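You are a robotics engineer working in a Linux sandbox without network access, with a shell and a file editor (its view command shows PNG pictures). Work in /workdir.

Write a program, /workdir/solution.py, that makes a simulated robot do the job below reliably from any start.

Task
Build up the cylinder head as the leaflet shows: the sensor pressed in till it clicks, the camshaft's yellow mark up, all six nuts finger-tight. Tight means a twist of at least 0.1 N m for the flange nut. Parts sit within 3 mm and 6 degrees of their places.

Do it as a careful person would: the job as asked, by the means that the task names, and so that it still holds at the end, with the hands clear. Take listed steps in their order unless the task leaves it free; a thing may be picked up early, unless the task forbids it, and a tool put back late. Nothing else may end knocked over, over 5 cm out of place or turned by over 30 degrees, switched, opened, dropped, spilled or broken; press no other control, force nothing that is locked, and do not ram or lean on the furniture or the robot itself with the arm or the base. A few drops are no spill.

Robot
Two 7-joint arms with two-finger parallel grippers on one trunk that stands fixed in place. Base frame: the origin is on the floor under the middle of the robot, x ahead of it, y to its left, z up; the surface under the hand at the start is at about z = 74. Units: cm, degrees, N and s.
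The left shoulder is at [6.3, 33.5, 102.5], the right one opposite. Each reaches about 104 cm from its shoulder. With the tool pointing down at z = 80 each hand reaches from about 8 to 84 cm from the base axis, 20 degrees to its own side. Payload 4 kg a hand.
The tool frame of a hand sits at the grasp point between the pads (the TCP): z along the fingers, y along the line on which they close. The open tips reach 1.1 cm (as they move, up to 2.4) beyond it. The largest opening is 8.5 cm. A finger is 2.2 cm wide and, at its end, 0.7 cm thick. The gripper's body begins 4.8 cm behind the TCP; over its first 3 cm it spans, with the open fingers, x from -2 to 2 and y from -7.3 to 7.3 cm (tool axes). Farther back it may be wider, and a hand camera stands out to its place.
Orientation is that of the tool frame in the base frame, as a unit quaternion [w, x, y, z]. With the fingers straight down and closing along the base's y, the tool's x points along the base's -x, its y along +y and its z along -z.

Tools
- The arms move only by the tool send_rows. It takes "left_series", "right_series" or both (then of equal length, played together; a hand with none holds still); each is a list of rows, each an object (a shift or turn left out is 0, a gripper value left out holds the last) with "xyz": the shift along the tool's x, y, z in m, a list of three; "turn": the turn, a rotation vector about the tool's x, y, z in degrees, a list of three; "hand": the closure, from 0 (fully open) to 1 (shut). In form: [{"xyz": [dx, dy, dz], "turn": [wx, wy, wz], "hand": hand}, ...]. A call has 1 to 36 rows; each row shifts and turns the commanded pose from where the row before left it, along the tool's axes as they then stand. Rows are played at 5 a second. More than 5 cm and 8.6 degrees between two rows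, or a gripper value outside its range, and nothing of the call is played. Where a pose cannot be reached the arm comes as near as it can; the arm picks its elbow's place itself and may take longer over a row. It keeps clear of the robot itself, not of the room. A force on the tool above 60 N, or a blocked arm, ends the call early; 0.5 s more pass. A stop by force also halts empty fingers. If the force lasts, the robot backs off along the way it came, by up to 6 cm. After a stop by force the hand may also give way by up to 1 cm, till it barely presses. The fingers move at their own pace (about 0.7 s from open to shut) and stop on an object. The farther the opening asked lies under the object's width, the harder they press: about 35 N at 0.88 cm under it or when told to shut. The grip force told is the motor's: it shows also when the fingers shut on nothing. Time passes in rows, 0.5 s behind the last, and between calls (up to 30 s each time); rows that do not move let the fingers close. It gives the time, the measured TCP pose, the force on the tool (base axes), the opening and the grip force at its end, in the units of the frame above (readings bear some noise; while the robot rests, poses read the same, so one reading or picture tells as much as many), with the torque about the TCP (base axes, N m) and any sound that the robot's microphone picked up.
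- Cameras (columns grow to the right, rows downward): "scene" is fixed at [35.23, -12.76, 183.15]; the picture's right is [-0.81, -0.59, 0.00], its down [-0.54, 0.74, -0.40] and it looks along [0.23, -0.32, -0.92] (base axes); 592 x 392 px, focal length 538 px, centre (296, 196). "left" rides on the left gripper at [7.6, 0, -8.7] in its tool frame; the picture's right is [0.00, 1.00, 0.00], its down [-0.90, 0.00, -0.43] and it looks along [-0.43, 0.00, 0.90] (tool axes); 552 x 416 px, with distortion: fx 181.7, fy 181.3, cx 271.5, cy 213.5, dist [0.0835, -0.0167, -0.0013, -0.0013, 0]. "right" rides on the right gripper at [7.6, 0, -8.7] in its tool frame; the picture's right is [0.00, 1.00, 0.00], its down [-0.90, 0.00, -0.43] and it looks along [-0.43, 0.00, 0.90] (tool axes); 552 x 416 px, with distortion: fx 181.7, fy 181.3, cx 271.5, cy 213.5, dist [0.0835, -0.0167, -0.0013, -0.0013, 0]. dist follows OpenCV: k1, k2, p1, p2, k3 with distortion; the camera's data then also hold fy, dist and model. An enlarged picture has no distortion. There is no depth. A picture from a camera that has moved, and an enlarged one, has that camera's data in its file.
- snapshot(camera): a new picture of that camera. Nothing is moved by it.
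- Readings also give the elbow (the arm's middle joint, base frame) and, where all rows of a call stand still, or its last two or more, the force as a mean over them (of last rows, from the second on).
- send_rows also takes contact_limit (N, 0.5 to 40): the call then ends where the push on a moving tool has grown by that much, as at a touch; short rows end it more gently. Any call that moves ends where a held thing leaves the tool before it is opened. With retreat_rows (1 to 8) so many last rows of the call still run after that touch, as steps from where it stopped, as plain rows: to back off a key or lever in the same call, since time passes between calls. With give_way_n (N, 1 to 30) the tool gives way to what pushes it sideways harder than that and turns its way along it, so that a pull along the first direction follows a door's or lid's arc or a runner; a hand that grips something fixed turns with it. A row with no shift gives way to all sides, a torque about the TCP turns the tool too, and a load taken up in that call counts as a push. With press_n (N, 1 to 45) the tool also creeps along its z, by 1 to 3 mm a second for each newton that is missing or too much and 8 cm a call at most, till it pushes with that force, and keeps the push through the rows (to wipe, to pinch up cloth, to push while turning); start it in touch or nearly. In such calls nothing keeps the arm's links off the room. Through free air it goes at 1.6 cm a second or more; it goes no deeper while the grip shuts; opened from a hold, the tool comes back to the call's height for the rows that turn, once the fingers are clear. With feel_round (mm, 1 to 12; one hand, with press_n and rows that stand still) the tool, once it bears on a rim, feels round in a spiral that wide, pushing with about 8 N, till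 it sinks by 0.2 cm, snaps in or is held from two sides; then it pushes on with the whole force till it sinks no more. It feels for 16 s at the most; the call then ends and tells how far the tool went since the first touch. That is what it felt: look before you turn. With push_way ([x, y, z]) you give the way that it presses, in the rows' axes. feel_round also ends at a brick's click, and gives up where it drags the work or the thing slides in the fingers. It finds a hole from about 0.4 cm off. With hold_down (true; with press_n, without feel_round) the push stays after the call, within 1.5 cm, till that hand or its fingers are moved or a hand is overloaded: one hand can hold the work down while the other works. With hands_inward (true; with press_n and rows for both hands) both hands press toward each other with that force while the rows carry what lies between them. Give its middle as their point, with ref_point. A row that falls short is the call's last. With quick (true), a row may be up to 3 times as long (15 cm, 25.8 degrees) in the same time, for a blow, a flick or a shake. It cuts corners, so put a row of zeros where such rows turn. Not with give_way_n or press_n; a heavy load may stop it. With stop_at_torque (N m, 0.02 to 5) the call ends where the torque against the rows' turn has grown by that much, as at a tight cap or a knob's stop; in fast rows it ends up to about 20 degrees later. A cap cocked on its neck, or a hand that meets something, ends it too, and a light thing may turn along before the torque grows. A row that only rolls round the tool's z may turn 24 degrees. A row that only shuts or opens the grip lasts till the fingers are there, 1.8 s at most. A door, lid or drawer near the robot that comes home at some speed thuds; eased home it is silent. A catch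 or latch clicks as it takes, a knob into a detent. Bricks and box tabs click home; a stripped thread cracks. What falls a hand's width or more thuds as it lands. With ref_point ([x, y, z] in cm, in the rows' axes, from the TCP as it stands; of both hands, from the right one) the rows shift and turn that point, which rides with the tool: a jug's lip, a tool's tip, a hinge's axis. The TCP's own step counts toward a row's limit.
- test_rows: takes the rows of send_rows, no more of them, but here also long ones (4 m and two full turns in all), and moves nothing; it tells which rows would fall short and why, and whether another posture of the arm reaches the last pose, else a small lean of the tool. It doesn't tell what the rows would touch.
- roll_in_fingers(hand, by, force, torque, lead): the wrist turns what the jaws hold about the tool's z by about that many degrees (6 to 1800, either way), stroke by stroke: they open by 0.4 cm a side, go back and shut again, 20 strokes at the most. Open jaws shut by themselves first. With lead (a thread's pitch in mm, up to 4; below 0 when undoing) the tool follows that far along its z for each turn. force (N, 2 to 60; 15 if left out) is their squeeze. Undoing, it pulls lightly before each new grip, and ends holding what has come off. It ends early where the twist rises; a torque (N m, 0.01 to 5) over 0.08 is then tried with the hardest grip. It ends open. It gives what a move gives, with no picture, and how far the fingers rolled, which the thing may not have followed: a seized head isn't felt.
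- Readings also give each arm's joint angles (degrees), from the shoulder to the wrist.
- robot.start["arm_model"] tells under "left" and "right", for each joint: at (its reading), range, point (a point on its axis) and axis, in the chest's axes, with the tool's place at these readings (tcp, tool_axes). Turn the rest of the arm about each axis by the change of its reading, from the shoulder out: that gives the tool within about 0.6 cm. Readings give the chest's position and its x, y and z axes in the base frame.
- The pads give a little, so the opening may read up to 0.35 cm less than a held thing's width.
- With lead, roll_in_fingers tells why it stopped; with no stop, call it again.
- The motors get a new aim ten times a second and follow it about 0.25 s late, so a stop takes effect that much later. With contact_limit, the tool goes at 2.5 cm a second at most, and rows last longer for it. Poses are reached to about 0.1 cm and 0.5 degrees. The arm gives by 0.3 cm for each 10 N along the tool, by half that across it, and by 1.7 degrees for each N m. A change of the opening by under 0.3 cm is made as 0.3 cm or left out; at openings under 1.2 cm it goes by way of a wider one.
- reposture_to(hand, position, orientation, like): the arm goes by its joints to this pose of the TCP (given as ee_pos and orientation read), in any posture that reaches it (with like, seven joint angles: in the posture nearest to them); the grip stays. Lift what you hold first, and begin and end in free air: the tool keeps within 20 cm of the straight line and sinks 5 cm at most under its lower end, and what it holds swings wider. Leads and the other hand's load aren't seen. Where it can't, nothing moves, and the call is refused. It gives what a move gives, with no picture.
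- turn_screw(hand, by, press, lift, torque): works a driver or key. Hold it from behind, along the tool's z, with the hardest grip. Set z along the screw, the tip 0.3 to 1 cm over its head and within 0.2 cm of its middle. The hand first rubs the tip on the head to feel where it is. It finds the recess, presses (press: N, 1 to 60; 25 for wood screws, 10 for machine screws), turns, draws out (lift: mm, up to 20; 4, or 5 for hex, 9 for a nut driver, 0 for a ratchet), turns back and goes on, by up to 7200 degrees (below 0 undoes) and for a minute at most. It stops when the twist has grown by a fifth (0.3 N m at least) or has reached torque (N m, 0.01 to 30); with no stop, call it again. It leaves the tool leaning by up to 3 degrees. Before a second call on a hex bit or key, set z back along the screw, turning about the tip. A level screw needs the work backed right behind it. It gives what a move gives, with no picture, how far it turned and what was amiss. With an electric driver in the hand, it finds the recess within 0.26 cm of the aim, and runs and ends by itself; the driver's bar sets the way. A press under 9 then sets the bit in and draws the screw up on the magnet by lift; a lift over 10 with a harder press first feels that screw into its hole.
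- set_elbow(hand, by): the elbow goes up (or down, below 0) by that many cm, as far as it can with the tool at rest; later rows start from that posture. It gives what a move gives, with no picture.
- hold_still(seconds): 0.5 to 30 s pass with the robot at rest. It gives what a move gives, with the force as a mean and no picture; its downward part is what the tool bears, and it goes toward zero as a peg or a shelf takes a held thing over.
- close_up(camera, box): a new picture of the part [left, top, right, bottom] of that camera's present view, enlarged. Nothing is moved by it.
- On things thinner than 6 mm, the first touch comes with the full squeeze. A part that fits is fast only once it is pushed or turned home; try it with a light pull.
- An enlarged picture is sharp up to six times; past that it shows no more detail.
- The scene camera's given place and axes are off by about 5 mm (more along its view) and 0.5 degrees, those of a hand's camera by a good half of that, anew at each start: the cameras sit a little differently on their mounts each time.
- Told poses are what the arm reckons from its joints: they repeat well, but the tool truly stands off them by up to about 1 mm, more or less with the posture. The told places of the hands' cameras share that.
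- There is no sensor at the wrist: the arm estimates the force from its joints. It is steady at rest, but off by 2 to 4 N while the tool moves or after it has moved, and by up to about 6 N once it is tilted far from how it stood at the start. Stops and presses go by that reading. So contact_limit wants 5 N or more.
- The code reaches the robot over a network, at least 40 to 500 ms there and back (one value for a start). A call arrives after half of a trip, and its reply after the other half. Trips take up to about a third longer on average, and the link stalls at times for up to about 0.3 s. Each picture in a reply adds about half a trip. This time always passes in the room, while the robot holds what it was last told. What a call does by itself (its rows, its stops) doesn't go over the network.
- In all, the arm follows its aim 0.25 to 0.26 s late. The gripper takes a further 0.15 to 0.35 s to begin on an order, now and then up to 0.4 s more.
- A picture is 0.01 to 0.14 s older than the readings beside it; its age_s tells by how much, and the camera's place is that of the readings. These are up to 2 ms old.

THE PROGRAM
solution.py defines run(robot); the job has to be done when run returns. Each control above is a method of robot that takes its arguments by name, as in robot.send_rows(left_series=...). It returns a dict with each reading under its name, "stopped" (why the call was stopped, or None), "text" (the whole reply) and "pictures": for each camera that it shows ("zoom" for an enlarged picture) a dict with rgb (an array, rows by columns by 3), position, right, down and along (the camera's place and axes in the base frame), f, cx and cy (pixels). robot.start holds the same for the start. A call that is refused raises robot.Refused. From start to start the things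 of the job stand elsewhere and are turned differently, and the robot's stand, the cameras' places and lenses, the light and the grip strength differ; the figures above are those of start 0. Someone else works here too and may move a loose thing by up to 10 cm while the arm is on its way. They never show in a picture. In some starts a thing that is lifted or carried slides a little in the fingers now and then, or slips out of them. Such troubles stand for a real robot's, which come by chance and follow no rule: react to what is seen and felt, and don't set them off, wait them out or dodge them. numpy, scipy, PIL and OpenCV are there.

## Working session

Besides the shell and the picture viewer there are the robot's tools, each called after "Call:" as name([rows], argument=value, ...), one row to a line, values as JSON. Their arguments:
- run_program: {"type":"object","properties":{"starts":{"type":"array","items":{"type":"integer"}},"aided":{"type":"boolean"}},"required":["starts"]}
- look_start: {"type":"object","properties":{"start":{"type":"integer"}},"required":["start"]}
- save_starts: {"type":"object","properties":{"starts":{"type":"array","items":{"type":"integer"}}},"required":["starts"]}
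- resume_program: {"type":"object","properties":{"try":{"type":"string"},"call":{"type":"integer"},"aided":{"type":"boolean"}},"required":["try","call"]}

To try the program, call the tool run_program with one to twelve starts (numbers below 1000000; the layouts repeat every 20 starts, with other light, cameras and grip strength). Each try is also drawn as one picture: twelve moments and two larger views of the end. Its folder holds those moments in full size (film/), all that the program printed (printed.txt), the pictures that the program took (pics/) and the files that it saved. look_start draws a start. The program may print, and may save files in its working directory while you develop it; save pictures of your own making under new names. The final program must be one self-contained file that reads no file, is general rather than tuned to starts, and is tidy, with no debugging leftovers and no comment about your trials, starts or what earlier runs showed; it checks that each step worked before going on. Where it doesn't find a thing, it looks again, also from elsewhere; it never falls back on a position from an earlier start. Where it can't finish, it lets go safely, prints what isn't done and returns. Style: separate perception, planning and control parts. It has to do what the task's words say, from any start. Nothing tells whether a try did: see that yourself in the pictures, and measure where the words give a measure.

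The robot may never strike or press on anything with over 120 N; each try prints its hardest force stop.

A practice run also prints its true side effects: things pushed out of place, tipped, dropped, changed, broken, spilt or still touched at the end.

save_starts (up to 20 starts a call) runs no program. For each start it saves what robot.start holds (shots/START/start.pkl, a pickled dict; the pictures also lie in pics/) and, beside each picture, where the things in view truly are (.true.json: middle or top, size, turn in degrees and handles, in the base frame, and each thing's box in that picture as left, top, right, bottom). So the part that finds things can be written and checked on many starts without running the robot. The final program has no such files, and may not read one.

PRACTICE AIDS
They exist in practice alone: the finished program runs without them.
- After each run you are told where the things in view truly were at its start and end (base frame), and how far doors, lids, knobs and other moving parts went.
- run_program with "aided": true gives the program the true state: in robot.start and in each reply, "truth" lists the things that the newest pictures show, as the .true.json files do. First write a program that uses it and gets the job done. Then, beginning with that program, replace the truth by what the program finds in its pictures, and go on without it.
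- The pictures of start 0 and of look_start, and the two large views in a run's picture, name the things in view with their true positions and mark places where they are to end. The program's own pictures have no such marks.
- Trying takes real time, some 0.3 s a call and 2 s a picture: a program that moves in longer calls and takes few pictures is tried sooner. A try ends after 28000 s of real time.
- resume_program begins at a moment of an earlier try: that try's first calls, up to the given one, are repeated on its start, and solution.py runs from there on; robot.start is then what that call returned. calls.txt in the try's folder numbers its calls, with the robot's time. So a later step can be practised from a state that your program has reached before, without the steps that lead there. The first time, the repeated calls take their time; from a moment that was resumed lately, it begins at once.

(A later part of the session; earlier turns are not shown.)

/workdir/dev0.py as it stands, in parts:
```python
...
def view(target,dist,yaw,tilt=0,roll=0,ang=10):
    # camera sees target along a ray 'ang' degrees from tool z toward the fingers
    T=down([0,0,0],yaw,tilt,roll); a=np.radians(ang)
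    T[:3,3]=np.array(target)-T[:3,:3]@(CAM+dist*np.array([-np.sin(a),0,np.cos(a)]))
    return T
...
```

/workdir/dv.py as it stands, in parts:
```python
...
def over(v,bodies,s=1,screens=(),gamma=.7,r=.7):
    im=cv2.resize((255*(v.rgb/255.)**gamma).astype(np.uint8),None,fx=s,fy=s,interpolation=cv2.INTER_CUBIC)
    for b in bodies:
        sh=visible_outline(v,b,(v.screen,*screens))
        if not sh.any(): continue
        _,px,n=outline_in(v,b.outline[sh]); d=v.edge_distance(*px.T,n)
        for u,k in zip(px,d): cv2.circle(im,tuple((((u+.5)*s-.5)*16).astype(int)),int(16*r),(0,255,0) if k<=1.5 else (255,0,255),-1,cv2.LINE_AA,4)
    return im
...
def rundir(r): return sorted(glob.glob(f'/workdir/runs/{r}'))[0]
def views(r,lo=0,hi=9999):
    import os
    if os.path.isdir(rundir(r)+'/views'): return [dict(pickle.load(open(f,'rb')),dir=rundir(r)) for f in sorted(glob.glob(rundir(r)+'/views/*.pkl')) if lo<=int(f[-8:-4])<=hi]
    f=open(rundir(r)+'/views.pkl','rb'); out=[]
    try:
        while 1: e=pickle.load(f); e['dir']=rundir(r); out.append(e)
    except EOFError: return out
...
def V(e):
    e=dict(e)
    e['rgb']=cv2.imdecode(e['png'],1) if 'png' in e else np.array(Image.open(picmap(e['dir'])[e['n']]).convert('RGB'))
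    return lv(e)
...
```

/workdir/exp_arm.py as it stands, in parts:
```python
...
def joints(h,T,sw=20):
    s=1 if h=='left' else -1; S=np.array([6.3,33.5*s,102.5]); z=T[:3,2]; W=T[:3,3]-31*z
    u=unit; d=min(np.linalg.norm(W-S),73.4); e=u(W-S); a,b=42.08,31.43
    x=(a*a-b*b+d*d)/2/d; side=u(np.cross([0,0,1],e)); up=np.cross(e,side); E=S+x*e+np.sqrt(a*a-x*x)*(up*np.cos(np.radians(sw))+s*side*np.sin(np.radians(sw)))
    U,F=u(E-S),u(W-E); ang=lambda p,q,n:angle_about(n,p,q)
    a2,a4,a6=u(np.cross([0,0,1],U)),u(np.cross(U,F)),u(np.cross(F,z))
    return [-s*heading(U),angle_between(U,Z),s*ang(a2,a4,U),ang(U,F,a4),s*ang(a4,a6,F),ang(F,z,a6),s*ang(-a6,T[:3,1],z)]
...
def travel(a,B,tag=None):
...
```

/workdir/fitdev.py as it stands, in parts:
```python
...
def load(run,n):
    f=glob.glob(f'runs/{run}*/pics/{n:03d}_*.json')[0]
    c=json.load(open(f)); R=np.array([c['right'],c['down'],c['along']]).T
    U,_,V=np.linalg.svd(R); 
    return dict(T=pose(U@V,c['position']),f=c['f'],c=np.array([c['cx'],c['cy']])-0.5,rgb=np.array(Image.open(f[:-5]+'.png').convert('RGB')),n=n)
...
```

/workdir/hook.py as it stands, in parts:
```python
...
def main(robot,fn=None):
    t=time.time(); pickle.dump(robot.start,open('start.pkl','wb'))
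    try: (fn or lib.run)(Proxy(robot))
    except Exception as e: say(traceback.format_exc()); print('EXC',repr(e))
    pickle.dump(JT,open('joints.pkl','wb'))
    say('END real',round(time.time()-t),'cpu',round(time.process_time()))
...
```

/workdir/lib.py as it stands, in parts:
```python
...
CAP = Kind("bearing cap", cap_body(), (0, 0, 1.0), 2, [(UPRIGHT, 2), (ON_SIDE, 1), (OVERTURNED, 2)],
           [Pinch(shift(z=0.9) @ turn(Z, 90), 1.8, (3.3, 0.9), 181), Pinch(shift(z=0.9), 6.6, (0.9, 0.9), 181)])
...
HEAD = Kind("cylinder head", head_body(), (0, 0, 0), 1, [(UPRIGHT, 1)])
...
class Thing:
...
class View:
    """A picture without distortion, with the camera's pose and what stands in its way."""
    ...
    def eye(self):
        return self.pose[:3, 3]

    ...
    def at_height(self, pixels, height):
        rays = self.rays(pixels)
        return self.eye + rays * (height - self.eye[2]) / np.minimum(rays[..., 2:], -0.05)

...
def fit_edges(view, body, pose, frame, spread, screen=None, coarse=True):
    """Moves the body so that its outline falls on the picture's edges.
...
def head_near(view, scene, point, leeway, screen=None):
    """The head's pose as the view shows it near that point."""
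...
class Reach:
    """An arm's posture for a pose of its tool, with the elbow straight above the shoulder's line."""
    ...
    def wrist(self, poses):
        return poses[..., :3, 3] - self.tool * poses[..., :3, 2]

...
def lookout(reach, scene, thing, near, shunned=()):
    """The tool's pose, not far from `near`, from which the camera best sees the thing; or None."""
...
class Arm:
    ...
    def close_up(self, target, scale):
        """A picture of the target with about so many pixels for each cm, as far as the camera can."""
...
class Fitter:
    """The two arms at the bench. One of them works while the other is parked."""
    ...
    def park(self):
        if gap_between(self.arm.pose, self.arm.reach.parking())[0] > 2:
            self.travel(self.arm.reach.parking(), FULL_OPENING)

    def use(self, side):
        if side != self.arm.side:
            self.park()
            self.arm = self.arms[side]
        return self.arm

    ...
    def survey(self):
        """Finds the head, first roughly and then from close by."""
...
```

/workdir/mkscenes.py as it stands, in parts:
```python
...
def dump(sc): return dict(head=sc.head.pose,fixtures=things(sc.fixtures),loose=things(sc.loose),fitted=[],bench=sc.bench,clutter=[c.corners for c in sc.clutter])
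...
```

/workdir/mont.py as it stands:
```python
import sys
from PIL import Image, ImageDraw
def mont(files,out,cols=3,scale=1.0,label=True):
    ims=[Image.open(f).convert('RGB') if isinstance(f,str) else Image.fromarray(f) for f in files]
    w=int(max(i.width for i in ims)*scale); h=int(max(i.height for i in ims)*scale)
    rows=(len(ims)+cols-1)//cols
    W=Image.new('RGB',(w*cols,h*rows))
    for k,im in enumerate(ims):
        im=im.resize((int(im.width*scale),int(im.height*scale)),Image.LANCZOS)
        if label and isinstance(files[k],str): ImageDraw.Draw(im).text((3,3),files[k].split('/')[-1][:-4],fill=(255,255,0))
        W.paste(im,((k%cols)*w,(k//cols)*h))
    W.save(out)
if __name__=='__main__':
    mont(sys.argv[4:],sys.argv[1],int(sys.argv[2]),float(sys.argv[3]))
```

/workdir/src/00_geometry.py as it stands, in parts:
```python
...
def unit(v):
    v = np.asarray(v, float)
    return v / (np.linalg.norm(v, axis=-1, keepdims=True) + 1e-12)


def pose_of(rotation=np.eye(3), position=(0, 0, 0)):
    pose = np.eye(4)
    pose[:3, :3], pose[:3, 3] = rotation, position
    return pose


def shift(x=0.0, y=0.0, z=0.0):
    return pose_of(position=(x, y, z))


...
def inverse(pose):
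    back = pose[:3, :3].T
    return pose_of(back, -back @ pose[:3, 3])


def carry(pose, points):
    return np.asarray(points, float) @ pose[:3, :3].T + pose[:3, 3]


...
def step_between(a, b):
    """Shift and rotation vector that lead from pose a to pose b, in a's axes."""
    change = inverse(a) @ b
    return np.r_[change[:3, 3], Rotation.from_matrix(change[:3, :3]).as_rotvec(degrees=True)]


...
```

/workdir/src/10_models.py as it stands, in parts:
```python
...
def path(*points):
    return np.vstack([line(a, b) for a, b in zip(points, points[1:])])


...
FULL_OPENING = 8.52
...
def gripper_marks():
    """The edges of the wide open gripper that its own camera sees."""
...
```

```bash
cd /workdir; grep -E "TAKE|inhand|lying|lower|head s|seated" runs/020_start46/log.txt | sed -n 1,60p | cut -c1-150; for s in 40 43 44 46 47 50 52 56 57 58; do echo $s $(grep -c "head s 0.0 0" runs/020_start$s/log.txt) $(grep -c "head s" runs/020_start$s/log.txt); done
```

```text
[   7   21.5]   head s 0.86 1670 [0.87, 1.12, 0.04, 0.01, -0.0, 0.13]
[   7   21.5]   head s 0.85 1670 [-0.0, 0.0, 0.0, 0.0, 0.0, 0.0]
[   7   21.5]   head s 0.85 1670 [0.0, -0.0, 0.0, 0.0, 0.0, 0.0]
[  55   93.5] SURVEY [66.09, 6.49, 74.0] -90.01 {'head': 1, 'leaflet': 1, 'rest': 1, 'block': 1, 'tray': 1, 'camshaft': 1, 'nut': 6, 'follower': 4, 'a
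[  57  102.0] TAKE r adjuster[-4.74, -13.24, 1.6] up[0.0, 0.0, 1.0] s0.84 cost 1.72 w 1.2 lean 7 8 hold [0.2, -0.0, 4.38] -> [7.0, -2.2, 5.61]
[  59  105.8]   lying [0.02, -0.06, 0.0, 0.0, 0.0, 0.03] s 0.85 149
[  65  114.5]   inhand  s 0.7 [-0.03, -0.0, 0.0, 0.64, 0.01, -0.1] true-fit [0.09, -0.1, -0.12] tilt 1
[  65  114.5]   head s 0.78 324 [-0.02, -0.06, 0.0, -0.0, -0.0, 0.08]
[  67  118.4]   lower True [0.1, -0.03, -0.03]
[  71  123.5]   head s 0.7 756 [-0.01, -0.07, -0.03, 0.01, 0.01, 0.03]
[  71  123.5]   seated s 0.68 [0.0, -0.0, 0.02, -0.03, -0.21, -0.01]
[  73  128.7] TAKE r adjuster[-1.63, -10.44, 1.6] up[0.0, -0.0, 1.0] s0.86 cost 1.73 w 1.2 lean 8 8 hold [-0.2, -0.0, 4.38] -> [3.5, -2.2, 5.61]
[  75  131.9]   lying [0.01, -0.01, 0.0, 0.0, 0.0, 0.02] s 0.88 147
[  81  141.1]   inhand  s 0.73 [0.0, -0.01, -0.0, 0.39, 0.07, 0.08] true-fit [-0.06, 0.01, 0.02] tilt 0
[  81  141.1]   head s 0.77 336 [-0.02, -0.06, -0.0, -0.01, 0.01, -0.0]
[  83  145.0]   lower True [-0.0, 0.03, -0.01]
[  87  150.2]   head s 0.71 802 [-0.01, -0.07, -0.01, 0.0, 0.01, 0.07]
[  87  150.2]   seated s 0.72 [-0.01, 0.01, 0.03, -0.08, 0.19, 0.02]
[  90  160.3] TAKE l adjuster[-23.92, -5.16, 2.45] up[-0.0, -0.0, 1.0] s0.91 cost 1.73 w 1.2 lean 8 8 hold [0.2, 0.0, 4.38] -> [-7.0, -2.2, 5.61]
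[  92  163.8]   lying [-0.01, -0.01, 0.0, -0.01, -0.0, 0.15] s 0.93 145
[  98  173.8]   inhand  s 0.85 [-0.02, -0.01, -0.0, 0.74, 0.01, -0.12] true-fit [0.03, -0.04, -0.08] tilt 1
[  98  173.8]   head s 0.0 0 [0.0, 0.0, 0.0, 0.0, 0.0, 0.0]
[ 101  184.1]   lower True [-0.03, -0.12, -0.28]
[ 105  189.4]   head s 0.61 682 [0.04, -0.11, -0.04, -0.0, -0.0, -0.11]
[ 105  189.4]   seated s 0.66 [0.02, 0.0, -0.02, 0.2, 0.52, -0.01]
[ 107  194.3] TAKE l adjuster[-36.35, 10.13, 1.6] up[-0.0, -0.0, 1.0] s0.79 cost 1.75 w 1.2 lean 7 8 hold [-0.2, -0.0, 4.38] -> [-3.5, -2.2, 5.61]
[ 109  198.0]   lying [0.01, 0.01, 0.0, -0.0, 0.0, -0.02] s 0.88 144
[ 115  208.4]   inhand  s 0.91 [-0.03, -0.01, -0.01, 0.17, 0.01, 0.07] true-fit [-0.07, -0.09, -0.04] tilt 0
[ 115  208.4]   head s 0.0 0 [0.0, 0.0, 0.0, 0.0, 0.0, 0.0]
[ 117  212.3]   lower True [0.07, -0.13, 0.03]
[ 121  216.8]   head s 0.0 0 [0.0, 0.0, 0.0, 0.0, 0.0, 0.0]
[ 121  216.8]   seated s 0.73 [-0.0, -0.09, -0.27, 1.24, 0.35, 0.02]
[ 123  219.5]   head s 0.0 0 [0.0, 0.0, 0.0, 0.0, 0.0, 0.0]
[ 123  219.5]   seated s 0.77 [0.01, -0.01, -0.16, 0.55, 0.47, -0.01]
[ 125  221.8]   head s 0.46 903 [0.03, -0.04, -0.05, 0.0, -0.0, 0.14]
[ 125  221.8]   seated s 0.84 [-0.02, -0.02, -0.05, -0.23, -0.31, 0.0]
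[ 127  224.6]   head s 0.0 0 [0.0, 0.0, 0.0, 0.0, 0.0, 0.0]
[ 127  224.6]   seated s 0.82 [0.04, -0.02, -0.29, -0.11, -1.04, 0.0]
[ 129  231.0]   looked follower[-12.4, -12.87, 0.65] up[-0.0, 0.0, 1.0] s0.53 => ['follower[-12.31, -13.09, 0.65] up[-0.0, 0.0, 1.0] s0.84']
[ 129  231.0] TAKE l follower[-12.31, -13.09, 0.65] up[-0.0, 0.0, 1.0] s0.84 cost 1.61 w 5.9 lean 8 8 hold [0.05, 0.0, 2.34] -> [3.5, -0.0, 8.2]
[ 131  233.9]   lying [-0.01, 0.03, 0.0, -0.0, -0.01, -0.03] s 0.83 235
[ 137  245.2]   inhand  s 0.75 [-0.1, -0.02, -0.0, -0.54, 0.4, -0.1] true-fit [-0.15, -0.03, 0.06] tilt 0
[ 137  245.2]   head s 0.0 0 [0.0, 0.0, 0.0, 0.0, 0.0, 0.0]
[ 139  248.6]   lower True [0.07, -0.07, 0.02]
[ 141  251.3]   PUT follower seat [3.5, 0.0, 8.2]
[ 143  253.4]   head s 0.0 0 [0.0, 0.0, 0.0, 0.0, 0.0, 0.0]
[ 143  253.4]   seated s 0.78 [-0.02, -0.12, -0.27, -0.55, -0.08, -0.16]
[ 145  258.0]   looked follower[-41.93, -11.98, 1.03] up[0.01, -0.18, 0.98] s0.40 => ['follower[-41.58, -12.11, 1.19] up[0.01, -0.15, 0.99] s0.82']
[ 145  258.0] TAKE l follower[-41.58, -12.11, 1.19] up[0.01, -0.15, 0.99] s0.82 cost 1.73 w 5.9 lean 11 8 hold [0.05, 0.0, 2.34] -> [-7.0, 0.0, 8.2]
[ 147  261.0]   lying [-0.05, 0.02, -0.0, -0.01, 0.05, -0.36] s 0.81 235
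[ 153  271.5]   inhand  s 0.75 [-0.02, 0.02, -0.0, -1.21, 0.28, 0.16] true-fit [-0.07, -0.13, 0.03] tilt 2
[ 153  271.5]   head s 0.0 0 [0.0, 0.0, 0.0, 0.0, 0.0, 0.0]
[ 155  274.9]   lower True [0.11, -0.07, 0.06]
[ 157  278.1]   PUT follower seat [-7.0, 0.0, 8.2]
[ 159  279.8]   head s 0.0 0 [0.0, 0.0, 0.0, 0.0, 0.0, 0.0]
[ 159  279.8]   seated s 0.77 [0.05, -0.16, -0.25, 0.05, -0.18, 0.76]
[ 161  283.0]   looked follower[-20.07, 16.3, 0.65] up[0.0, 0.0, 1.0] s0.63 => ['follower[-20.0, 16.17, 0.65] up[0.0, -0.0, 1.0] s0.80']
[ 161  283.0] TAKE l follower[-20.0, 16.17, 0.65] up[0.0, -0.0, 1.0] s0.80 cost 2.2 w 5.9 lean 15 15 hold [-0.1, -0.0, 2.41] -> [7.0, 0.0, 8.2]
[ 163  286.6]   lying [0.03, 0.05, -0.0, -0.0, -0.0, -0.07] s 0.84 249
[ 169  296.3]   inhand  s 0.74 [-0.06, -0.02, -0.02, -0.53, 0.04, -0.3] true-fit [-0.11, -0.01, -0.01] tilt 0
40 0 25
43 4 65
44 0 24
46 53 89
47 0 42
50 6 67
52 1 66
56 2 77
57 3 64
58 2 155
```

```bash
cd /workdir; cat > solution.py <<'E'
import sys; sys.path.insert(0,'/workdir'); import hook
from hook import *
def exp(robot):
    f=Fitter(robot); out={}
    f.survey(); sc=f.scene
    for side in ('left','right'):
        a=f.use(side); f.park()
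        pic=a.close_up(carry(a.pose,-0.5*Z),33); out[side]=dict(pic=pic,told=a.told_mount,mount=a.mount,w=a.opening)
        for x,eyes in ((-7,[]),(7,[])):
            t=Thing(CAP,sc.head.pose@shift(x,0,9))
            for k in range(3):
                pose=lookout(a.reach,sc,t,a.pose,eyes)
                if pose is None: continue
                try: f.travel(pose,FULL_OPENING)
                except Trouble: continue
                v=a.view(t.middle,20); eyes.append(v.eye); lib.head_near(v,sc,t.middle,.1)
        f.park()
    pickle.dump(out,open('cal.pkl','wb'))
def run(robot): hook.main(robot,exp)
E
grep -n "def gripper_marks" -A32 src/10_models.py; sed -n 1,120p src/10_models.py
```

```text
347:def gripper_marks():
348-    """The edges of the wide open gripper that its own camera sees."""
349-    half = np.vstack([
350-        line((1.1, 4.929, -2.5), (1.1, 4.929, 0.5)), line((1.1, 4.415, -2.5), (1.1, 4.415, 0.5)),
351-        line((1.1, 4.48, 0.785), (1.1, 4.86, 0.785)), line((1.1, 4.48, -2.631), (1.1, 4.86, -2.631)),
352-        line((-1.1, 4.272, -2.4), (-1.1, 4.272, 0.5)), line((-0.7, 4.272, 1.126), (0.7, 4.272, 1.126)),
353-        path((1.052, 0, -5.062), (1.052, 0.786, -4.851), (1.052, 1.533, -4.851), (1.052, 1.533, -5.1)),
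354-        ring(0.117, 1.716, 0, (3.07, -5.671))])
355-    return PALM.only([]).with_edges(half, half * [1, -1, 1, 1, -1, 1, 1, 1])
356-
357-
358-class Relief:
359-    """The heights of the tops of things, on a level grid whose corner is the frame."""
360-
361-    def __init__(self, frame, cell, heights):
362-        self.frame, self.cell, self.heights = frame, cell, heights
363-        self.to_cells = np.float32(inverse(frame)[:2] / cell)
364-        self.widenings = {}
365-
366-    def cells(self, points):
367-        return np.float32(points) @ self.to_cells[:, :3].T + self.to_cells[:, 3]
368-
369-    def points(self, cells):
370-        return carry(self.frame, lifted(np.multiply(cells, self.cell), 0, 2))
371-
372-    def raised_by(self, *bodies):
373-        heights = self.heights.copy()
374-        for body in bodies:
375-            cells = self.cells(body.corners)
376-            lows = np.maximum(np.int32(cells.min(1)), 0)
377-            highs = np.minimum(np.int32(cells.max(1)) + 2, heights.shape[::-1])
378-            for index in np.flatnonzero(np.all(highs > lows, 1)):
379-                area = tuple(slice(low, high) for low, high in zip(lows[index], highs[index]))[::-1]


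# ======================================================================================
# Models: the shapes of the parts, the fixtures and the gripper
# ======================================================================================
#
# A body is a set of convex prisms and an outline. Each row of an outline is one sample of
# an edge: its point (3), its tangent (3), the radius of the cylinder whose flank it stands
# for (0 for a sharp edge) and how deep it lies sunk in a hole.

MATERIALS = ("bench", "wood", "plate", "alloy", "steel", "dark", "brass", "blue", "paper")
ROUND = 12
NO_EDGES = np.zeros((0, 8))


def lifted(flat, height, axis):
    """Points of a cross-section, put at a height along one of the axes."""
    flat = np.atleast_2d(np.asarray(flat, float))
    return np.roll(np.c_[np.full(len(flat), float(height)), flat], axis, axis=1)


def polygon(corners, radius, centre=(0, 0), arc=None):
    angles = np.radians(np.linspace(*(arc or (0, 360)), corners, endpoint=bool(arc)))
    return centre + radius * np.c_[np.cos(angles), np.sin(angles)]


def line(a, b, flank=0.0):
    a, b = np.asarray(a, float), np.asarray(b, float)
    count = int(np.ceil(7 * np.linalg.norm(b - a) ** 0.6))
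    along = (np.arange(count)[:, None] + 0.5) / count
    return np.c_[a + along * (b - a), np.tile([*unit(b - a), flank, 0.0], (count, 1))]


def path(*points):
    return np.vstack([line(a, b) for a, b in zip(points, points[1:])])


def loop(section, height, axis=2):
    points = lifted(section, height, axis)
    return path(*points, points[0])


def ring(radius, height, axis=2, centre=(0, 0), arc=(0, 360), sunk=0.0):
    count = int(np.ceil(30 * radius ** 0.6 * (arc[1] - arc[0]) / 360))
    angles = np.radians(arc[0] + (arc[1] - arc[0]) * (np.arange(count) + 0.5) / count)
    spokes = np.c_[np.cos(angles), np.sin(angles)]
    return np.c_[lifted(centre + radius * spokes, height, axis),
                 lifted(spokes[:, ::-1] * [-1, 1], 0, axis), np.tile([0.0, sunk], (count, 1))]


@dataclass
class Body:
    corners: np.ndarray     # prisms x 2 ROUND x 3
    planes: np.ndarray      # prisms x (ROUND + 2) x 4; inside, normal . point + offset < 0
    materials: np.ndarray
    outline: np.ndarray

    def at(self, pose):
        outline = self.outline.copy()
        outline[:, :3] = carry(pose, outline[:, :3])
        outline[:, 3:6] = outline[:, 3:6] @ pose[:3, :3].T
        return Body(carry(pose, self.corners), self.planes @ inverse(pose), self.materials, outline)

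    def with_edges(self, *edges):
        return Body(self.corners, self.planes, self.materials, np.vstack([self.outline, *edges]))

    def plain(self):
        """The same prisms without an outline."""
        return Body(self.corners, self.planes, self.materials, NO_EDGES)

    def only(self, chosen):
        return Body(self.corners[chosen], self.planes[chosen], self.materials[chosen], NO_EDGES)

    @property
    def points(self):
        return self.corners.reshape(-1, 3)

    def skin(self, spacing):
        """Points that cover the prisms' surfaces."""
        def steps(length):
            return np.linspace(0, 1, int(np.ceil(length / spacing)) + 1)

        points = []
        for corners in self.corners:
            low, rise = corners[:ROUND], corners[ROUND] - corners[0]
            rim = np.vstack([a + np.outer(steps(np.linalg.norm(b - a)), b - a) for a, b in zip(low, np.roll(low, -1, 0))])
            spokes = rim - rim.mean(0)
            end = np.vstack([rim - part * spokes for part in steps(np.linalg.norm(spokes, axis=1).min())])
            points += [*(rim + part * rise for part in steps(np.linalg.norm(rise))), end, end + rise]
        points = np.vstack(points)
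        points = points[~self.contains(points, -0.05)]
        return points[np.sort(np.unique(np.round(points / spacing * 2), return_index=True, axis=0)[1])]

    def contains(self, points, margin):
        """Whether each point lies in one of the prisms, or within the margin of one."""
        heights = np.float32(points) @ np.float32(self.planes[..., :3].reshape(-1, 3).T)
        heights = heights.reshape(*heights.shape[:-1], *self.planes.shape[:2]) + np.float32(self.planes[..., 3])
        return heights.max(-1).min(-1) < margin

    def crossings(self, starts, directions, shrink=0.0):
        """How far along each ray it enters and leaves each prism (rays x prisms)."""
        flat = self.planes.reshape(-1, 4).astype(np.float32)
        shape = (-1, *self.planes.shape[:2])
        height = (np.float32(starts) @ flat[:, :3].T + flat[:, 3] + shrink).reshape(shape)
        rate = (np.float32(directions) @ flat[:, :3].T).reshape(shape)
        reach = -height / np.where(np.abs(rate) < 1e-6, np.float32(1e-6), rate)
        enters = rate <= -1e-6
        return np.where(enters, reach, -np.inf).max(2), np.where(enters, np.inf, reach).min(2)


def join(*bodies):
    return Body(*(np.concatenate([getattr(body, name) for body in bodies])
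                  for name in ("corners", "planes", "materials", "outline")))


def prism(material, section, low, high, axis=2):
    """A convex cross-section, drawn out along one of the axes."""
    section = np.asarray(section, float)
    sides = np.roll(section, -1, 0) - section
    normals = unit(sides[:, ::-1] * [1, -1])
```

Call:
run_program(starts=[46,43,50])

```text
start 46: the program ran to its end; ended at 73 s after 36 calls; force stops 0; side effects: none; picture: runs/022_start46/film.png
truly, at the start (base frame, cm): lash adjuster middle [61.1, 30.6, 76.7], turned -9.0 degrees; roller follower middle [53.0, 19.0, 74.9], turned 32.0 degrees; lash adjuster middle [52.8, 11.3, 75.8], turned 10.0 degrees; roller follower middle [54.0, 48.4, 75.4], turned 5.0 degrees; lash adjuster middle [76.3, 43.0, 75.8], turned -56.0 degrees; roller follower middle [63.9, 24.8, 74.7], turned 91.0 degrees; lash adjuster middle [55.6, 8.2, 75.8], turned 116.0 degrees; roller follower middle [82.4, 26.7, 74.9], turned -63.0 degrees; camshaft middle [68.1, -14.6, 78.1], turned -177.0 degrees; bearing cap middle [78.5, -0.2, 74.9], turned 158.0 degrees; bearing cap middle [77.3, -22.8, 74.9], turned -67.0 degrees; bearing cap middle [63.0, -25.5, 74.9], turned -68.0 degrees; flange nut middle [50.8, -7.1, 74.6], turned -39.0 degrees; flange nut middle [66.5, -34.8, 74.6], turned 102.0 degrees; flange nut middle [70.7, -25.5, 74.6], turned -109.0 degrees; flange nut middle [52.7, -40.6, 74.6], turned 111.0 degrees
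truly, at the end (base frame, cm): lash adjuster middle [61.1, 30.6, 76.7], turned -9.0 degrees; roller follower middle [53.0, 19.0, 74.9], turned 32.0 degrees; lash adjuster middle [52.8, 11.3, 75.8], turned 10.0 degrees; roller follower middle [54.0, 48.4, 75.4], turned 5.0 degrees; lash adjuster middle [76.3, 43.0, 75.8], turned -56.0 degrees; roller follower middle [63.9, 24.8, 74.7], turned 91.0 degrees; lash adjuster middle [55.6, 8.2, 75.8], turned 116.0 degrees; roller follower middle [82.4, 26.7, 74.9], turned -63.0 degrees; camshaft middle [68.1, -14.6, 78.1], turned -177.0 degrees; bearing cap middle [78.5, -0.2, 74.9], turned 158.0 degrees; bearing cap middle [77.3, -22.8, 74.9], turned -67.0 degrees; bearing cap middle [63.0, -25.5, 74.9], turned -68.0 degrees; flange nut middle [50.8, -7.1, 74.6], turned -39.0 degrees; flange nut middle [66.5, -34.8, 74.6], turned 102.0 degrees; flange nut middle [70.7, -25.5, 74.6], turned -109.0 degrees; flange nut middle [52.7, -40.6, 74.6], turned 111.0 degrees

start 43: the program ran to its end; ended at 74 s after 36 calls; force stops 0; side effects: none; picture: runs/022_start43/film.png
truly, at the start (base frame, cm): lash adjuster middle [74.5, 32.8, 75.8], turned 91.0 degrees; roller follower middle [81.9, 24.2, 74.9], turned -144.0 degrees; lash adjuster middle [75.2, 13.8, 74.6], turned 91.0 degrees; roller follower middle [58.1, 18.6, 74.9], turned 91.0 degrees; lash adjuster middle [66.9, 19.3, 74.6], turned 179.0 degrees; roller follower middle [52.2, 30.8, 74.9], turned -134.0 degrees; lash adjuster middle [83.2, 15.0, 75.8], turned 33.0 degrees; roller follower middle [80.0, 2.8, 74.9], turned -66.0 degrees; camshaft middle [71.2, -22.1, 78.1], turned -180.0 degrees; bearing cap middle [82.5,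 -4.5, 74.9], turned 150.0 degrees; bearing cap middle [69.2, -39.1, 74.9], turned -133.0 degrees; bearing cap middle [61.6, -33.5, 74.9], turned -141.0 degrees; flange nut middle [72.7, -33.0, 74.6], turned -131.0 degrees; flange nut middle [60.4, -50.9, 74.6], turned -72.0 degrees; flange nut middle [72.5, -28.4, 74.6], turned 113.0 degrees; flange nut middle [54.1, -31.7, 74.6], turned -160.0 degrees
truly, at the end (base frame, cm): lash adjuster middle [74.5, 32.8, 75.8], turned 91.0 degrees; roller follower middle [81.9, 24.2, 74.9], turned -144.0 degrees; lash adjuster middle [75.2, 13.8, 74.6], turned 91.0 degrees; roller follower middle [58.1, 18.6, 74.9], turned 91.0 degrees; lash adjuster middle [66.9, 19.3, 74.6], turned 179.0 degrees; roller follower middle [52.2, 30.8, 74.9], turned -134.0 degrees; lash adjuster middle [83.2, 15.0, 75.8], turned 33.0 degrees; roller follower middle [80.0, 2.8, 74.9], turned -66.0 degrees; camshaft middle [71.2, -22.1, 78.1], turned -180.0 degrees; bearing cap middle [82.5, -4.5, 74.9], turned 150.0 degrees; bearing cap middle [69.2, -39.1, 74.9], turned -133.0 degrees; bearing cap middle [61.6, -33.5, 74.9], turned -141.0 degrees; flange nut middle [72.7, -33.0, 74.6], turned -131.0 degrees; flange nut middle [60.4, -50.9, 74.6], turned -72.0 degrees; flange nut middle [72.5, -28.4, 74.6], turned 113.0 degrees; flange nut middle [54.1, -31.7, 74.6], turned -160.0 degrees

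start 50: the program ran to its end; ended at 75 s after 36 calls; force stops 0; side effects: none; picture: runs/022_start50/film.png
truly, at the start (base frame, cm): lash adjuster middle [77.8, -5.8, 75.8], turned 122.0 degrees; roller follower middle [64.2, -15.0, 75.8], turned 73.0 degrees; lash adjuster middle [48.0, -26.0, 75.8], turned -6.0 degrees; roller follower middle [72.3, -48.0, 74.9], turned -180.0 degrees; lash adjuster middle [51.4, -56.1, 75.8], turned 97.0 degrees; roller follower middle [87.4, -31.6, 74.9], turned 79.0 degrees; lash adjuster middle [81.9, -23.4, 75.8], turned -166.0 degrees; roller follower middle [63.2, -45.2, 74.9], turned 151.0 degrees; camshaft middle [36.0, -59.0, 78.1], turned 122.0 degrees; bearing cap middle [38.9, -37.0, 74.9], turned -45.0 degrees; bearing cap middle [56.9, -59.8, 74.9], turned -91.0 degrees; bearing cap middle [28.1, -73.9, 74.9], turned 148.0 degrees; flange nut middle [15.9, -59.9, 74.6], turned 138.0 degrees; flange nut middle [14.9, -73.0, 74.6], turned -132.0 degrees; flange nut middle [32.9, -42.1, 74.6], turned -170.0 degrees; flange nut middle [28.4, -85.7, 74.6], turned 144.0 degrees
truly, at the end (base frame, cm): lash adjuster middle [77.8, -5.8, 75.8], turned 122.0 degrees; roller follower middle [64.2, -15.0, 75.8], turned 73.0 degrees; lash adjuster middle [48.0, -26.0, 75.8], turned -6.0 degrees; roller follower middle [72.3, -48.0, 74.9], turned -180.0 degrees; lash adjuster middle [51.4, -56.1, 75.8], turned 97.0 degrees; roller follower middle [87.4, -31.6, 74.9], turned 79.0 degrees; lash adjuster middle [81.9, -23.4, 75.8], turned -166.0 degrees; roller follower middle [63.2, -45.2, 74.9], turned 151.0 degrees; camshaft middle [36.0, -59.0, 78.1], turned 122.0 degrees; bearing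 cap middle [38.9, -37.0, 74.9], turned -45.0 degrees; bearing cap middle [56.9, -59.8, 74.9], turned -91.0 degrees; bearing cap middle [28.1, -73.9, 74.9], turned 148.0 degrees; flange nut middle [15.9, -59.9, 74.6], turned 138.0 degrees; flange nut middle [14.9, -73.0, 74.6], turned -132.0 degrees; flange nut middle [32.9, -42.1, 74.6], turned -170.0 degrees; flange nut middle [28.4, -85.7, 74.6], turned 144.0 degrees
```

```bash
cd /workdir; export OMP_NUM_THREADS=1 OPENBLAS_NUM_THREADS=1; cat > b3.py <<'E'
from dv import *
np.set_printoptions(suppress=True,linewidth=200,precision=2)
ims=[]
for s in (46,43,50):
    r=f'022_start{s}'; C=pickle.load(open(rundir(r)+'/cal.pkl','rb')); L=views(r)
    for side in('left','right'):
        c=C[side]; print(s,side,'mount err',step_between(c['told'],c['mount']),'w',c['w'],'f',c['pic']['f'])
        v=View(c['pic'],c['mount']); f=fit_edges(v,gripper_marks(),np.eye(4),np.eye(4),np.full(6,1e-4),coarse=False); print('   support',f.support)
        if s==46: ims.append(over(v,[gripper_marks()],1.5))
        for e in L:
            if e['side']!=side or not e['scene']: continue
            v=V(e); H=e['scene']['head']; p=v.at_height(v.size/2,83); fr=pose_of(H[:3,:3],p); pose=H
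            for lee in(.5,.2): f=fit_edges(v,HEAD.body,pose,fr,(lee,lee,lee,lee,lee,lee)); pose=f.pose
            d=step_between(fr,pose@inverse(H)@fr); print('   ',e['n'],round(f.support,2),d,'cam',v.pose[:3,:3].T@fr[:3,:3]@d[:3],'dist',round(np.linalg.norm(v.eye-p)))
Image.fromarray(np.hstack(ims)).save('v/b1.png')
E
python3 b3.py
```

```text
46 left mount err [-0.03  0.16  0.59  0.04  0.25  0.17] w 8.51 f 348.6
   support 0.9941176470588236
    11 0.81 [ 0.13 -0.16  0.04 -0.09  0.11 -0.05] cam [-0.06  0.2   0.02] dist 22
    13 0.82 [ 0.2  -0.13  0.02  0.02 -0.06 -0.08] cam [0.1  0.17 0.13] dist 22
    15 0.89 [ 0.19 -0.2  -0.03 -0.13 -0.35 -0.05] cam [0.19 0.16 0.12] dist 21
    17 0.88 [ 0.15 -0.16  0.03 -0.   -0.11 -0.08] cam [0.13 0.13 0.11] dist 22
    19 0.87 [ 0.18 -0.19  0.01 -0.06 -0.21 -0.15] cam [0.24 0.06 0.06] dist 21
    21 0.82 [ 0.16 -0.24 -0.05 -0.15 -0.18 -0.17] cam [ 0.28 -0.01 -0.03] dist 21
46 right mount err [ 0.07  0.29  0.6   0.28 -0.04  0.17] w 8.51 f 345.4
   support 0.9705882352941176
    7 0.84 [ 0.87  1.13  0.4  -0.02 -0.07  0.1 ] cam [ 1.35 -0.36 -0.49] dist 28
    25 0.84 [ 0.1  -0.03  0.01  0.03 -0.16 -0.05] cam [ 0.09 -0.   -0.06] dist 22
    27 0.76 [ 0.02 -0.    0.03  0.09 -0.03  0.  ] cam [ 0.02 -0.   -0.03] dist 21
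    29 0.75 [-0.06 -0.01  0.12  0.17  0.24  0.12] cam [ 0.01 -0.   -0.13] dist 21
    31 0.82 [-0.    0.03  0.01  0.08  0.05  0.12] cam [ 0.02 -0.02 -0.01] dist 22
    33 0.76 [-0.05 -0.04  0.03  0.02  0.15  0.15] cam [-0.04 -0.01 -0.06] dist 21
    35 0.8 [-0.02 -0.05  0.06  0.09  0.03 -0.03] cam [-0.06  0.01 -0.06] dist 21
43 left mount err [-0.11 -0.03  0.62  0.01  0.13 -0.02] w 8.52 f 347.6
   support 1.0
    11 0.83 [-0.04  0.03 -0.06  0.04 -0.19 -0.02] cam [-0.04 -0.07  0.02] dist 21
    13 0.88 [-0.09  0.06  0.02  0.06 -0.14 -0.03] cam [-0.09 -0.04 -0.04] dist 21
    15 0.84 [-0.09  0.05  0.02  0.02 -0.04 -0.1 ] cam [-0.11  0.    0.01] dist 21
    17 0.87 [-0.09  0.04  0.05  0.07  0.02 -0.06] cam [-0.08  0.01 -0.07] dist 21
    19 0.82 [-0.08  0.04  0.01  0.02 -0.   -0.08] cam [-0.07  0.05  0.01] dist 21
    21 0.83 [-0.14  0.03 -0.02  0.01  0.14 -0.08] cam [-0.07  0.08  0.1 ] dist 21
43 right mount err [ 0.4   0.14 -0.72 -0.06  0.15 -0.04] w 8.52 f 387.5
   support 0.9764705882352941
    7 0.87 [-0.11 -0.01 -0.09 -0.07 -0.05  0.04] cam [-0.1  -0.06  0.08] dist 30
    25 0.86 [-0.05 -0.08 -0.06 -0.02 -0.25 -0.  ] cam [0.03 0.06 0.09] dist 23
    27 0.82 [-0.05 -0.05 -0.03  0.05 -0.21 -0.02] cam [-0.04  0.05  0.04] dist 23
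    29 0.81 [-0.06  0.01  0.05  0.01  0.01  0.05] cam [-0.02 -0.04 -0.06] dist 23
    31 0.86 [-0.06 -0.01  0.01  0.02 -0.03  0.04] cam [-0.04 -0.01 -0.04] dist 23
    33 0.88 [-0.01 -0.05 -0.02  0.04 -0.01 -0.03] cam [-0.03  0.02  0.03] dist 23
    35 0.85 [-0.01 -0.08 -0.04  0.02 -0.23  0.05] cam [-0.02  0.03  0.08] dist 23
50 left mount err [-0.09  0.24 -0.27  0.07 -0.19 -0.14] w 8.51 f 374.9
   support 1.0
    11 0.8 [ 0.05  0.    0.02 -0.19  0.12  0.06] cam [0.02 0.04 0.01] dist 23
    13 0.79 [ 0.06  0.03 -0.01 -0.21  0.02  0.09] cam [0.06 0.03 0.02] dist 22
    15 0.8 [ 0.01  0.04 -0.04  0.13  0.12  0.09] cam [ 0.04 -0.02  0.04] dist 23
    17 0.78 [ 0.    0.05  0.01 -0.25  0.01  0.05] cam [-0.01 -0.05  0.01] dist 22
    19 0.82 [-0.    0.03 -0.01 -0.15  0.15  0.1 ] cam [-0.   -0.03  0.01] dist 22
    21 0.8 [ 0.02  0.02 -0.03 -0.24  0.17  0.05] cam [-0.01 -0.03  0.03] dist 23
50 right mount err [-0.1   0.21 -0.36  0.03 -0.31  0.1 ] w 8.51 f 376.8
   support 1.0
    7 0.87 [ 0.62 -0.16 -0.41 -0.27  0.04 -0.62] cam [0.44 0.36 0.51] dist 30
    25 0.86 [ 0.04  0.07  0.01 -0.11  0.22 -0.08] cam [ 0.02 -0.06 -0.05] dist 22
    27 0.86 [ 0.02  0.02  0.03 -0.14  0.22 -0.12] cam [ 0.02  0.01 -0.04] dist 23
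    29 0.81 [ 0.05  0.    0.02 -0.28  0.21 -0.04] cam [0.03 0.04 0.  ] dist 22
    31 0.83 [ 0.08  0.   -0.04 -0.26  0.13 -0.01] cam [0.05 0.02 0.08] dist 22
    33 0.86 [ 0.06  0.01 -0.06 -0.24  0.15  0.02] cam [ 0.06 -0.03  0.05] dist 23
    35 0.83 [ 0.03  0.05  0.03 -0.1   0.17 -0.08] cam [ 0.   -0.03 -0.06] dist 23
```

View /workdir/v/b1.png

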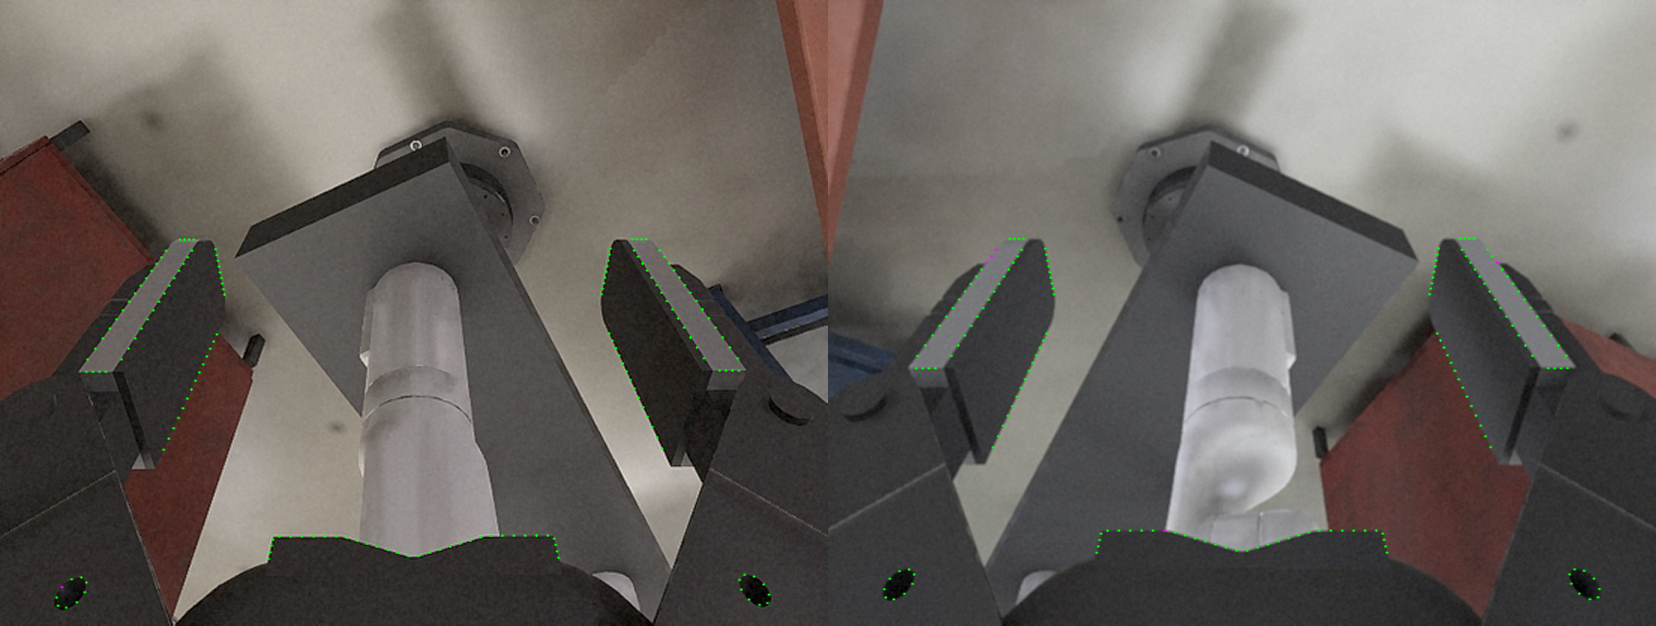

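```bash
cd /workdir; export OMP_NUM_THREADS=1 OPENBLAS_NUM_THREADS=1; cat > b1.py <<'E'
from dv import *
np.set_printoptions(suppress=True,linewidth=200,precision=1)
def swivel(R,P,elbow):
    w=R.wrist(P); out=unit(w-R.shoulder); hinge=unit(np.cross(Z,out)); up=np.cross(out,hinge); e=elbow-R.shoulder
    return np.degrees(np.arctan2(e@hinge,e@up))
for s in (43,46,47,50,52,56,57,58):
    J=pickle.load(open(rundir(f'020_start{s}')+'/joints.pkl','rb')); st=pickle.load(open(rundir(f'020_start{s}')+'/start.pkl','rb'))
    Rs={k:Reach(st,k) for k in('left','right')}
    if s==43: print({k:st['arm_model'][k]['range'] for k in Rs},[Rs[k].sign for k in Rs])
    for side in Rs:
        A=[]
        for j in J:
            if j[0]!=side: continue
            w,x,y,z=j[2]; P=pose_of(Rotation.from_quat([x,y,z,w]).as_matrix(),j[1]); A.append([swivel(Rs[side],P,np.array(j[4])),*j[3]])
        A=np.array(A); print(s,side,len(A),'swivel',np.percentile(A[:,0],[0,5,50,95,100]),'qmin',A[:,1:].min(0),'qmax',A[:,1:].max(0))
    if s==58:
        for j in J[-52:-20]: 
            w,x,y,z=j[2]; P=pose_of(Rotation.from_quat([x,y,z,w]).as_matrix(),j[1]); print(j[0],j[1],j[3],j[4],round(swivel(Rs[j[0]],P,np.array(j[4]))))
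E
python3 b1.py | cut -c1-220 | head -60; python3 - <<'E'
import pickle
st=pickle.load(open('/workdir/runs/020_start56/start.pkl','rb')); print(st['chest position'])
J=pickle.load(open('/workdir/runs/020_start56/joints.pkl','rb'))
last={}
for j in J[100:200]:
    if j[0]!=last.get('s'): print('switch; last',last.get('j'))
    last=dict(s=j[0],j=j)
E
```

```text
{'left': [[-175.0, 175.0], [-126.0, 126.0], [-175.0, 175.0], [2.0, 145.0], [-175.0, 175.0], [-117.0, 117.0], [-175.0, 175.0]], 'right': [[-175.0, 175.0], [-126.0, 126.0], [-175.0, 175.0], [2.0, 145.0], [-175.0, 175.0], [
43 left 200 swivel [-29.5 -21.6   7.5  31.6  43. ] qmin [ -65.7   -0.8  -44.    12.3  -31.4   36.3 -121.8] qmax [ 77.6  79.5  32.4 100.2  62.8  98.3 157.6]
43 right 154 swivel [-59.7 -39.9  -5.2  27.   39.4] qmin [ -81.    -2.8  -58.7   21.1  -26.4   25.3 -164. ] qmax [ 83.8  81.7  57.2 103.2  50.  101.4  55.7]
46 left 291 swivel [ 0.6  3.7 43.4 72.8 92. ] qmin [-140.    -2.   -90.7   12.5  -31.5   34.8 -102. ] qmax [ 40.3  95.6  39.9 103.8  89.5 105.7 161. ]
46 right 150 swivel [-36.8 -31.3  -5.9  16.1  24.2] qmin [ -55.8   -1.8  -39.2   12.4  -25.    23.5 -162.4] qmax [ 52.9  72.9  45.1 101.   64.7  95.4  59.9]
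47 left 361 swivel [-34.7 -32.4 -16.8  10.8  28.7] qmin [-55.2 -24.  -12.7  11.  -47.1  24.2 -72.6] qmax [ 44.7  61.   84.2 130.5  51.1  89.2  98.2]
47 right 1 swivel [-3.4 -3.4 -3.4 -3.4 -3.4] qmin [-10.   -2.4  52.2  95.3   2.   86.2  -1.1] qmax [-10.   -2.4  52.2  95.3   2.   86.2  -1.1]
50 left 17 swivel [-46.4 -45.   -6.1  22.7  82.5] qmin [ -7.  -49.2  -6.6  51.1 -24.   12.6 -70.5] qmax [ 97.   71.8  55.9  95.6  43.7 111.1  79.4]
50 right 382 swivel [-74.8 -37.7  -8.9  22.   33.7] qmin [-103.    -1.2  -72.    14.7  -34.3   17.7 -165.9] qmax [ 41.4  92.6  59.8 132.4  46.4 103.7  97.6]
52 left 224 swivel [-27.7   1.   18.8  40.9  60.8] qmin [ -69.4   -1.4  -62.8   19.6  -55.2   27.9 -109.9] qmax [ 82.9  75.9  40.6 102.4  71.1 101.7 167.8]
52 right 122 swivel [-83.8 -79.5 -58.2  22.8  27.4] qmin [-124.2   -1.7 -114.4   14.8  -43.4   15.2 -166.2] qmax [ 56.6  91.1  42.2  96.2 105.8 105.6  87.7]
56 left 347 swivel [-30.8 -22.8   8.   39.6  75.4] qmin [-105.6  -21.7  -92.    24.5  -57.3   23.4 -104.2] qmax [ 35.9  87.7  55.9 135.   62.3 100.4 175.4]
56 right 38 swivel [-50.  -49.8 -33.8  -2.6  -1.2] qmin [-36.8  -1.9 -74.1  28.9   0.3  47.  -88.9] qmax [75.1 70.3 52.4 98.1 81.7 86.4  5.3]
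57 left 255 swivel [-30.1 -23.2   3.9  34.   56.6] qmin [ -46.8   -2.   -63.8   23.3  -34.8   25.7 -102.2] qmax [ 65.   72.7  51.1 106.5  42.5 101.4 168.3]
57 right 85 swivel [-37.8 -35.9  -1.7  23.1  34.4] qmin [ -55.    -2.7  -35.6   22.7  -19.7   30.2 -102.6] qmax [71.4 77.  64.4 95.2 68.8 88.4 64.6]
58 left 373 swivel [-52.8 -32.9 -15.   42.3  52. ] qmin [ -62.9  -44.5  -45.3   27.3  -57.3   21.3 -126.1] qmax [145.6  77.2 116.7 102.8  60.8 106.6  88.9]
58 right 509 swivel [-76.8 -52.4  -0.9  11.1  28.9] qmin [ -77.2  -62.1  -55.7    0.8  -32.1   26.7 -114.9] qmax [175.7  83.  119.6 102.3  73.4 104.2  88. ]
right [19.93, -60.96, 111.58] [14.5, -6.7, 71.8, 95.5, 6.3, 86.4, -6.2] [2.1, -35.01, 144.29] -10
left [74.63, 15.39, 99.66] [19.4, 52.0, 18.2, 35.8, -15.4, 81.7, 5.7] [37.59, 22.51, 128.2] -12
left [19.8, 60.81, 111.49] [-11.1, -2.6, 51.0, 95.5, 2.0, 86.2, -1.2] [4.5, 33.51, 144.48] 3
right [74.46, -21.41, 99.67] [21.7, 50.9, 37.7, 42.5, -30.8, 81.3, 12.4] [36.79, -21.5, 128.71] 29
right [52.73, 9.73, 100.01] [57.6, 40.1, 32.6, 62.3, -23.5, 71.5, 14.2] [21.18, -10.2, 134.5] 21
right [51.55, -21.88, 100.02] [47.6, 19.2, 45.9, 98.7, -18.6, 56.9, 17.9] [16.2, -22.91, 142.09] 16
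right [75.53, -6.03, 99.46] [28.9, 57.8, 36.1, 27.4, -32.1, 84.0, 7.9] [37.71, -16.3, 124.62] 29
right [50.08, -6.53, 100.02] [57.9, 24.5, 40.1, 90.3, -20.5, 59.7, 18.0] [16.09, -18.31, 140.58] 17
right [19.86, -60.92, 111.74] [34.9, -20.6, 73.8, 95.2, 20.0, 90.8, -24.8] [-5.08, -41.98, 142.09] -32
left [78.97, 30.79, 99.53] [9.0, 52.7, 25.7, 36.8, -22.3, 77.6, 7.8] [39.3, 28.3, 127.81] -19
left [20.08, 61.13, 111.66] [-11.4, -1.5, 51.4, 94.5, 1.3, 86.6, -0.4] [5.22, 33.61, 144.59] 2
right [79.24, -38.97, 99.61] [159.7, -60.3, 119.6, 34.9, 53.7, 84.2, -14.4] [40.51, -44.19, 123.8] -53
right [19.87, -60.79, 111.75] [34.6, -21.1, 72.9, 95.5, 20.2, 90.9, -25.7] [-5.41, -42.1, 142.01] -33
left [60.47, 46.96, 99.84] [5.5, 30.0, 32.9, 80.4, -19.6, 62.8, 15.2] [27.28, 31.64, 138.7] -17
left [19.95, 60.9, 111.58] [-10.8, -2.2, 51.8, 95.0, 1.5, 86.5, -0.6] [4.8, 33.59, 144.52] 3
right [60.89, -55.29, 99.86] [124.2, -45.5, 113.8, 74.2, 47.0, 74.6, -29.4] [23.81, -56.69, 132.4] -46
right [60.88, -55.29, 99.87] [124.1, -45.5, 113.8, 74.2, 47.0, 74.6, -29.4] [23.81, -56.69, 132.4] -46
right [60.88, -55.29, 99.87] [124.1, -45.5, 113.8, 74.2, 47.0, 74.6, -29.4] [23.81, -56.69, 132.4] -46
right [60.84, -55.33, 103.88] [124.9, -43.9, 112.3, 68.7, 45.5, 80.2, -26.9] [23.58, -55.81, 133.23] -47
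right [55.55, -53.05, 99.87] [116.9, -39.1, 110.9, 86.9, 43.5, 69.3, -32.3] [19.01, -55.6, 135.5] -42
right [62.83, -5.96, 99.98] [175.4, -51.4, 110.8, 64.3, 52.1, 80.4, -27.7] [38.51, -34.19, 129.18] -53
right [20.02, -61.01, 111.84] [49.9, -38.1, 63.3, 95.1, 34.7, 101.7, -47.2] [-9.71, -53.1, 136.0] -63
left [62.23, 30.87, 99.56] [16.7, 29.3, 23.6, 79.9, -13.7, 61.8, 10.7] [26.09, 27.58, 139.0] -12
left [19.97, 61.01, 111.35] [-12.3, -1.7, 50.7, 95.2, 1.2, 86.2, 0.0] [5.09, 33.62, 144.59] 2
right [62.44, -38.87, 99.87] [134.9, -49.6, 100.2, 79.7, 55.8, 79.6, -37.3] [29.21, -54.49, 130.21] -57
right [20.06, -61.11, 111.55] [50.1, -37.5, 64.9, 94.9, 34.1, 101.2, -46.2] [-9.48, -52.91, 136.2] -61
left [74.6, 15.21, 99.88] [19.8, 51.8, 18.8, 36.0, -15.8, 81.6, 5.6] [37.4, 22.3, 128.31] -13
left [20.04, 61.05, 111.6] [-10.7, -2.1, 51.6, 95.0, 1.7, 86.2, -0.8] [4.79, 33.61, 144.51] 3
right [74.49, -21.56, 99.86] [169.0, -59.8, 108.8, 43.5, 60.5, 88.7, -20.5] [41.7, -38.51, 124.2] -62
right [63.45, -5.5, 99.87] [175.4, -62.1, 90.2, 61.8, 71.3, 93.0, -33.6] [42.89, -34.8, 122.7] -77
right [63.32, -5.38, 99.86] [175.5, -62.0, 90.2, 61.9, 71.3, 93.0, -33.8] [42.8, -34.71, 122.81] -76
right [63.22, -5.24, 99.97] [175.7, -61.9, 90.2, 61.8, 71.2, 93.1, -33.9] [42.81, -34.59, 122.92] -76
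[0.0, 0.0, 102.49]
switch; last None
switch; last ('left', [19.92, 60.99, 111.58], [-0.003, 0.854, 0.52, 0.0], [-40.2, -1.0, 23.0, 94.6, 0.7, 86.1, 0.5], [5.21, 33.11, 144.6])
switch; last ('right', [20.25, -61.05, 111.7], [0.001, 0.853, -0.522, 0.001], [-25.9, -1.2, 36.9, 94.4, 0.8, 86.4, -0.1], [5.2, -33.4, 144.59])
switch; last ('left', [19.97, 60.95, 111.47], [0.001, 0.85, 0.526, 0.0], [-60.6, -0.2, 3.2, 94.1, -0.1, 86.2, 0.4], [5.49, 33.2, 144.61])
switch; last ('right', [20.24, -61.15, 111.4], [0.001, 0.853, -0.522, 0.0], [-36.8, -0.5, 26.5, 94.5, 0.3, 86.0, 0.4], [5.6, -33.39, 144.6])
```

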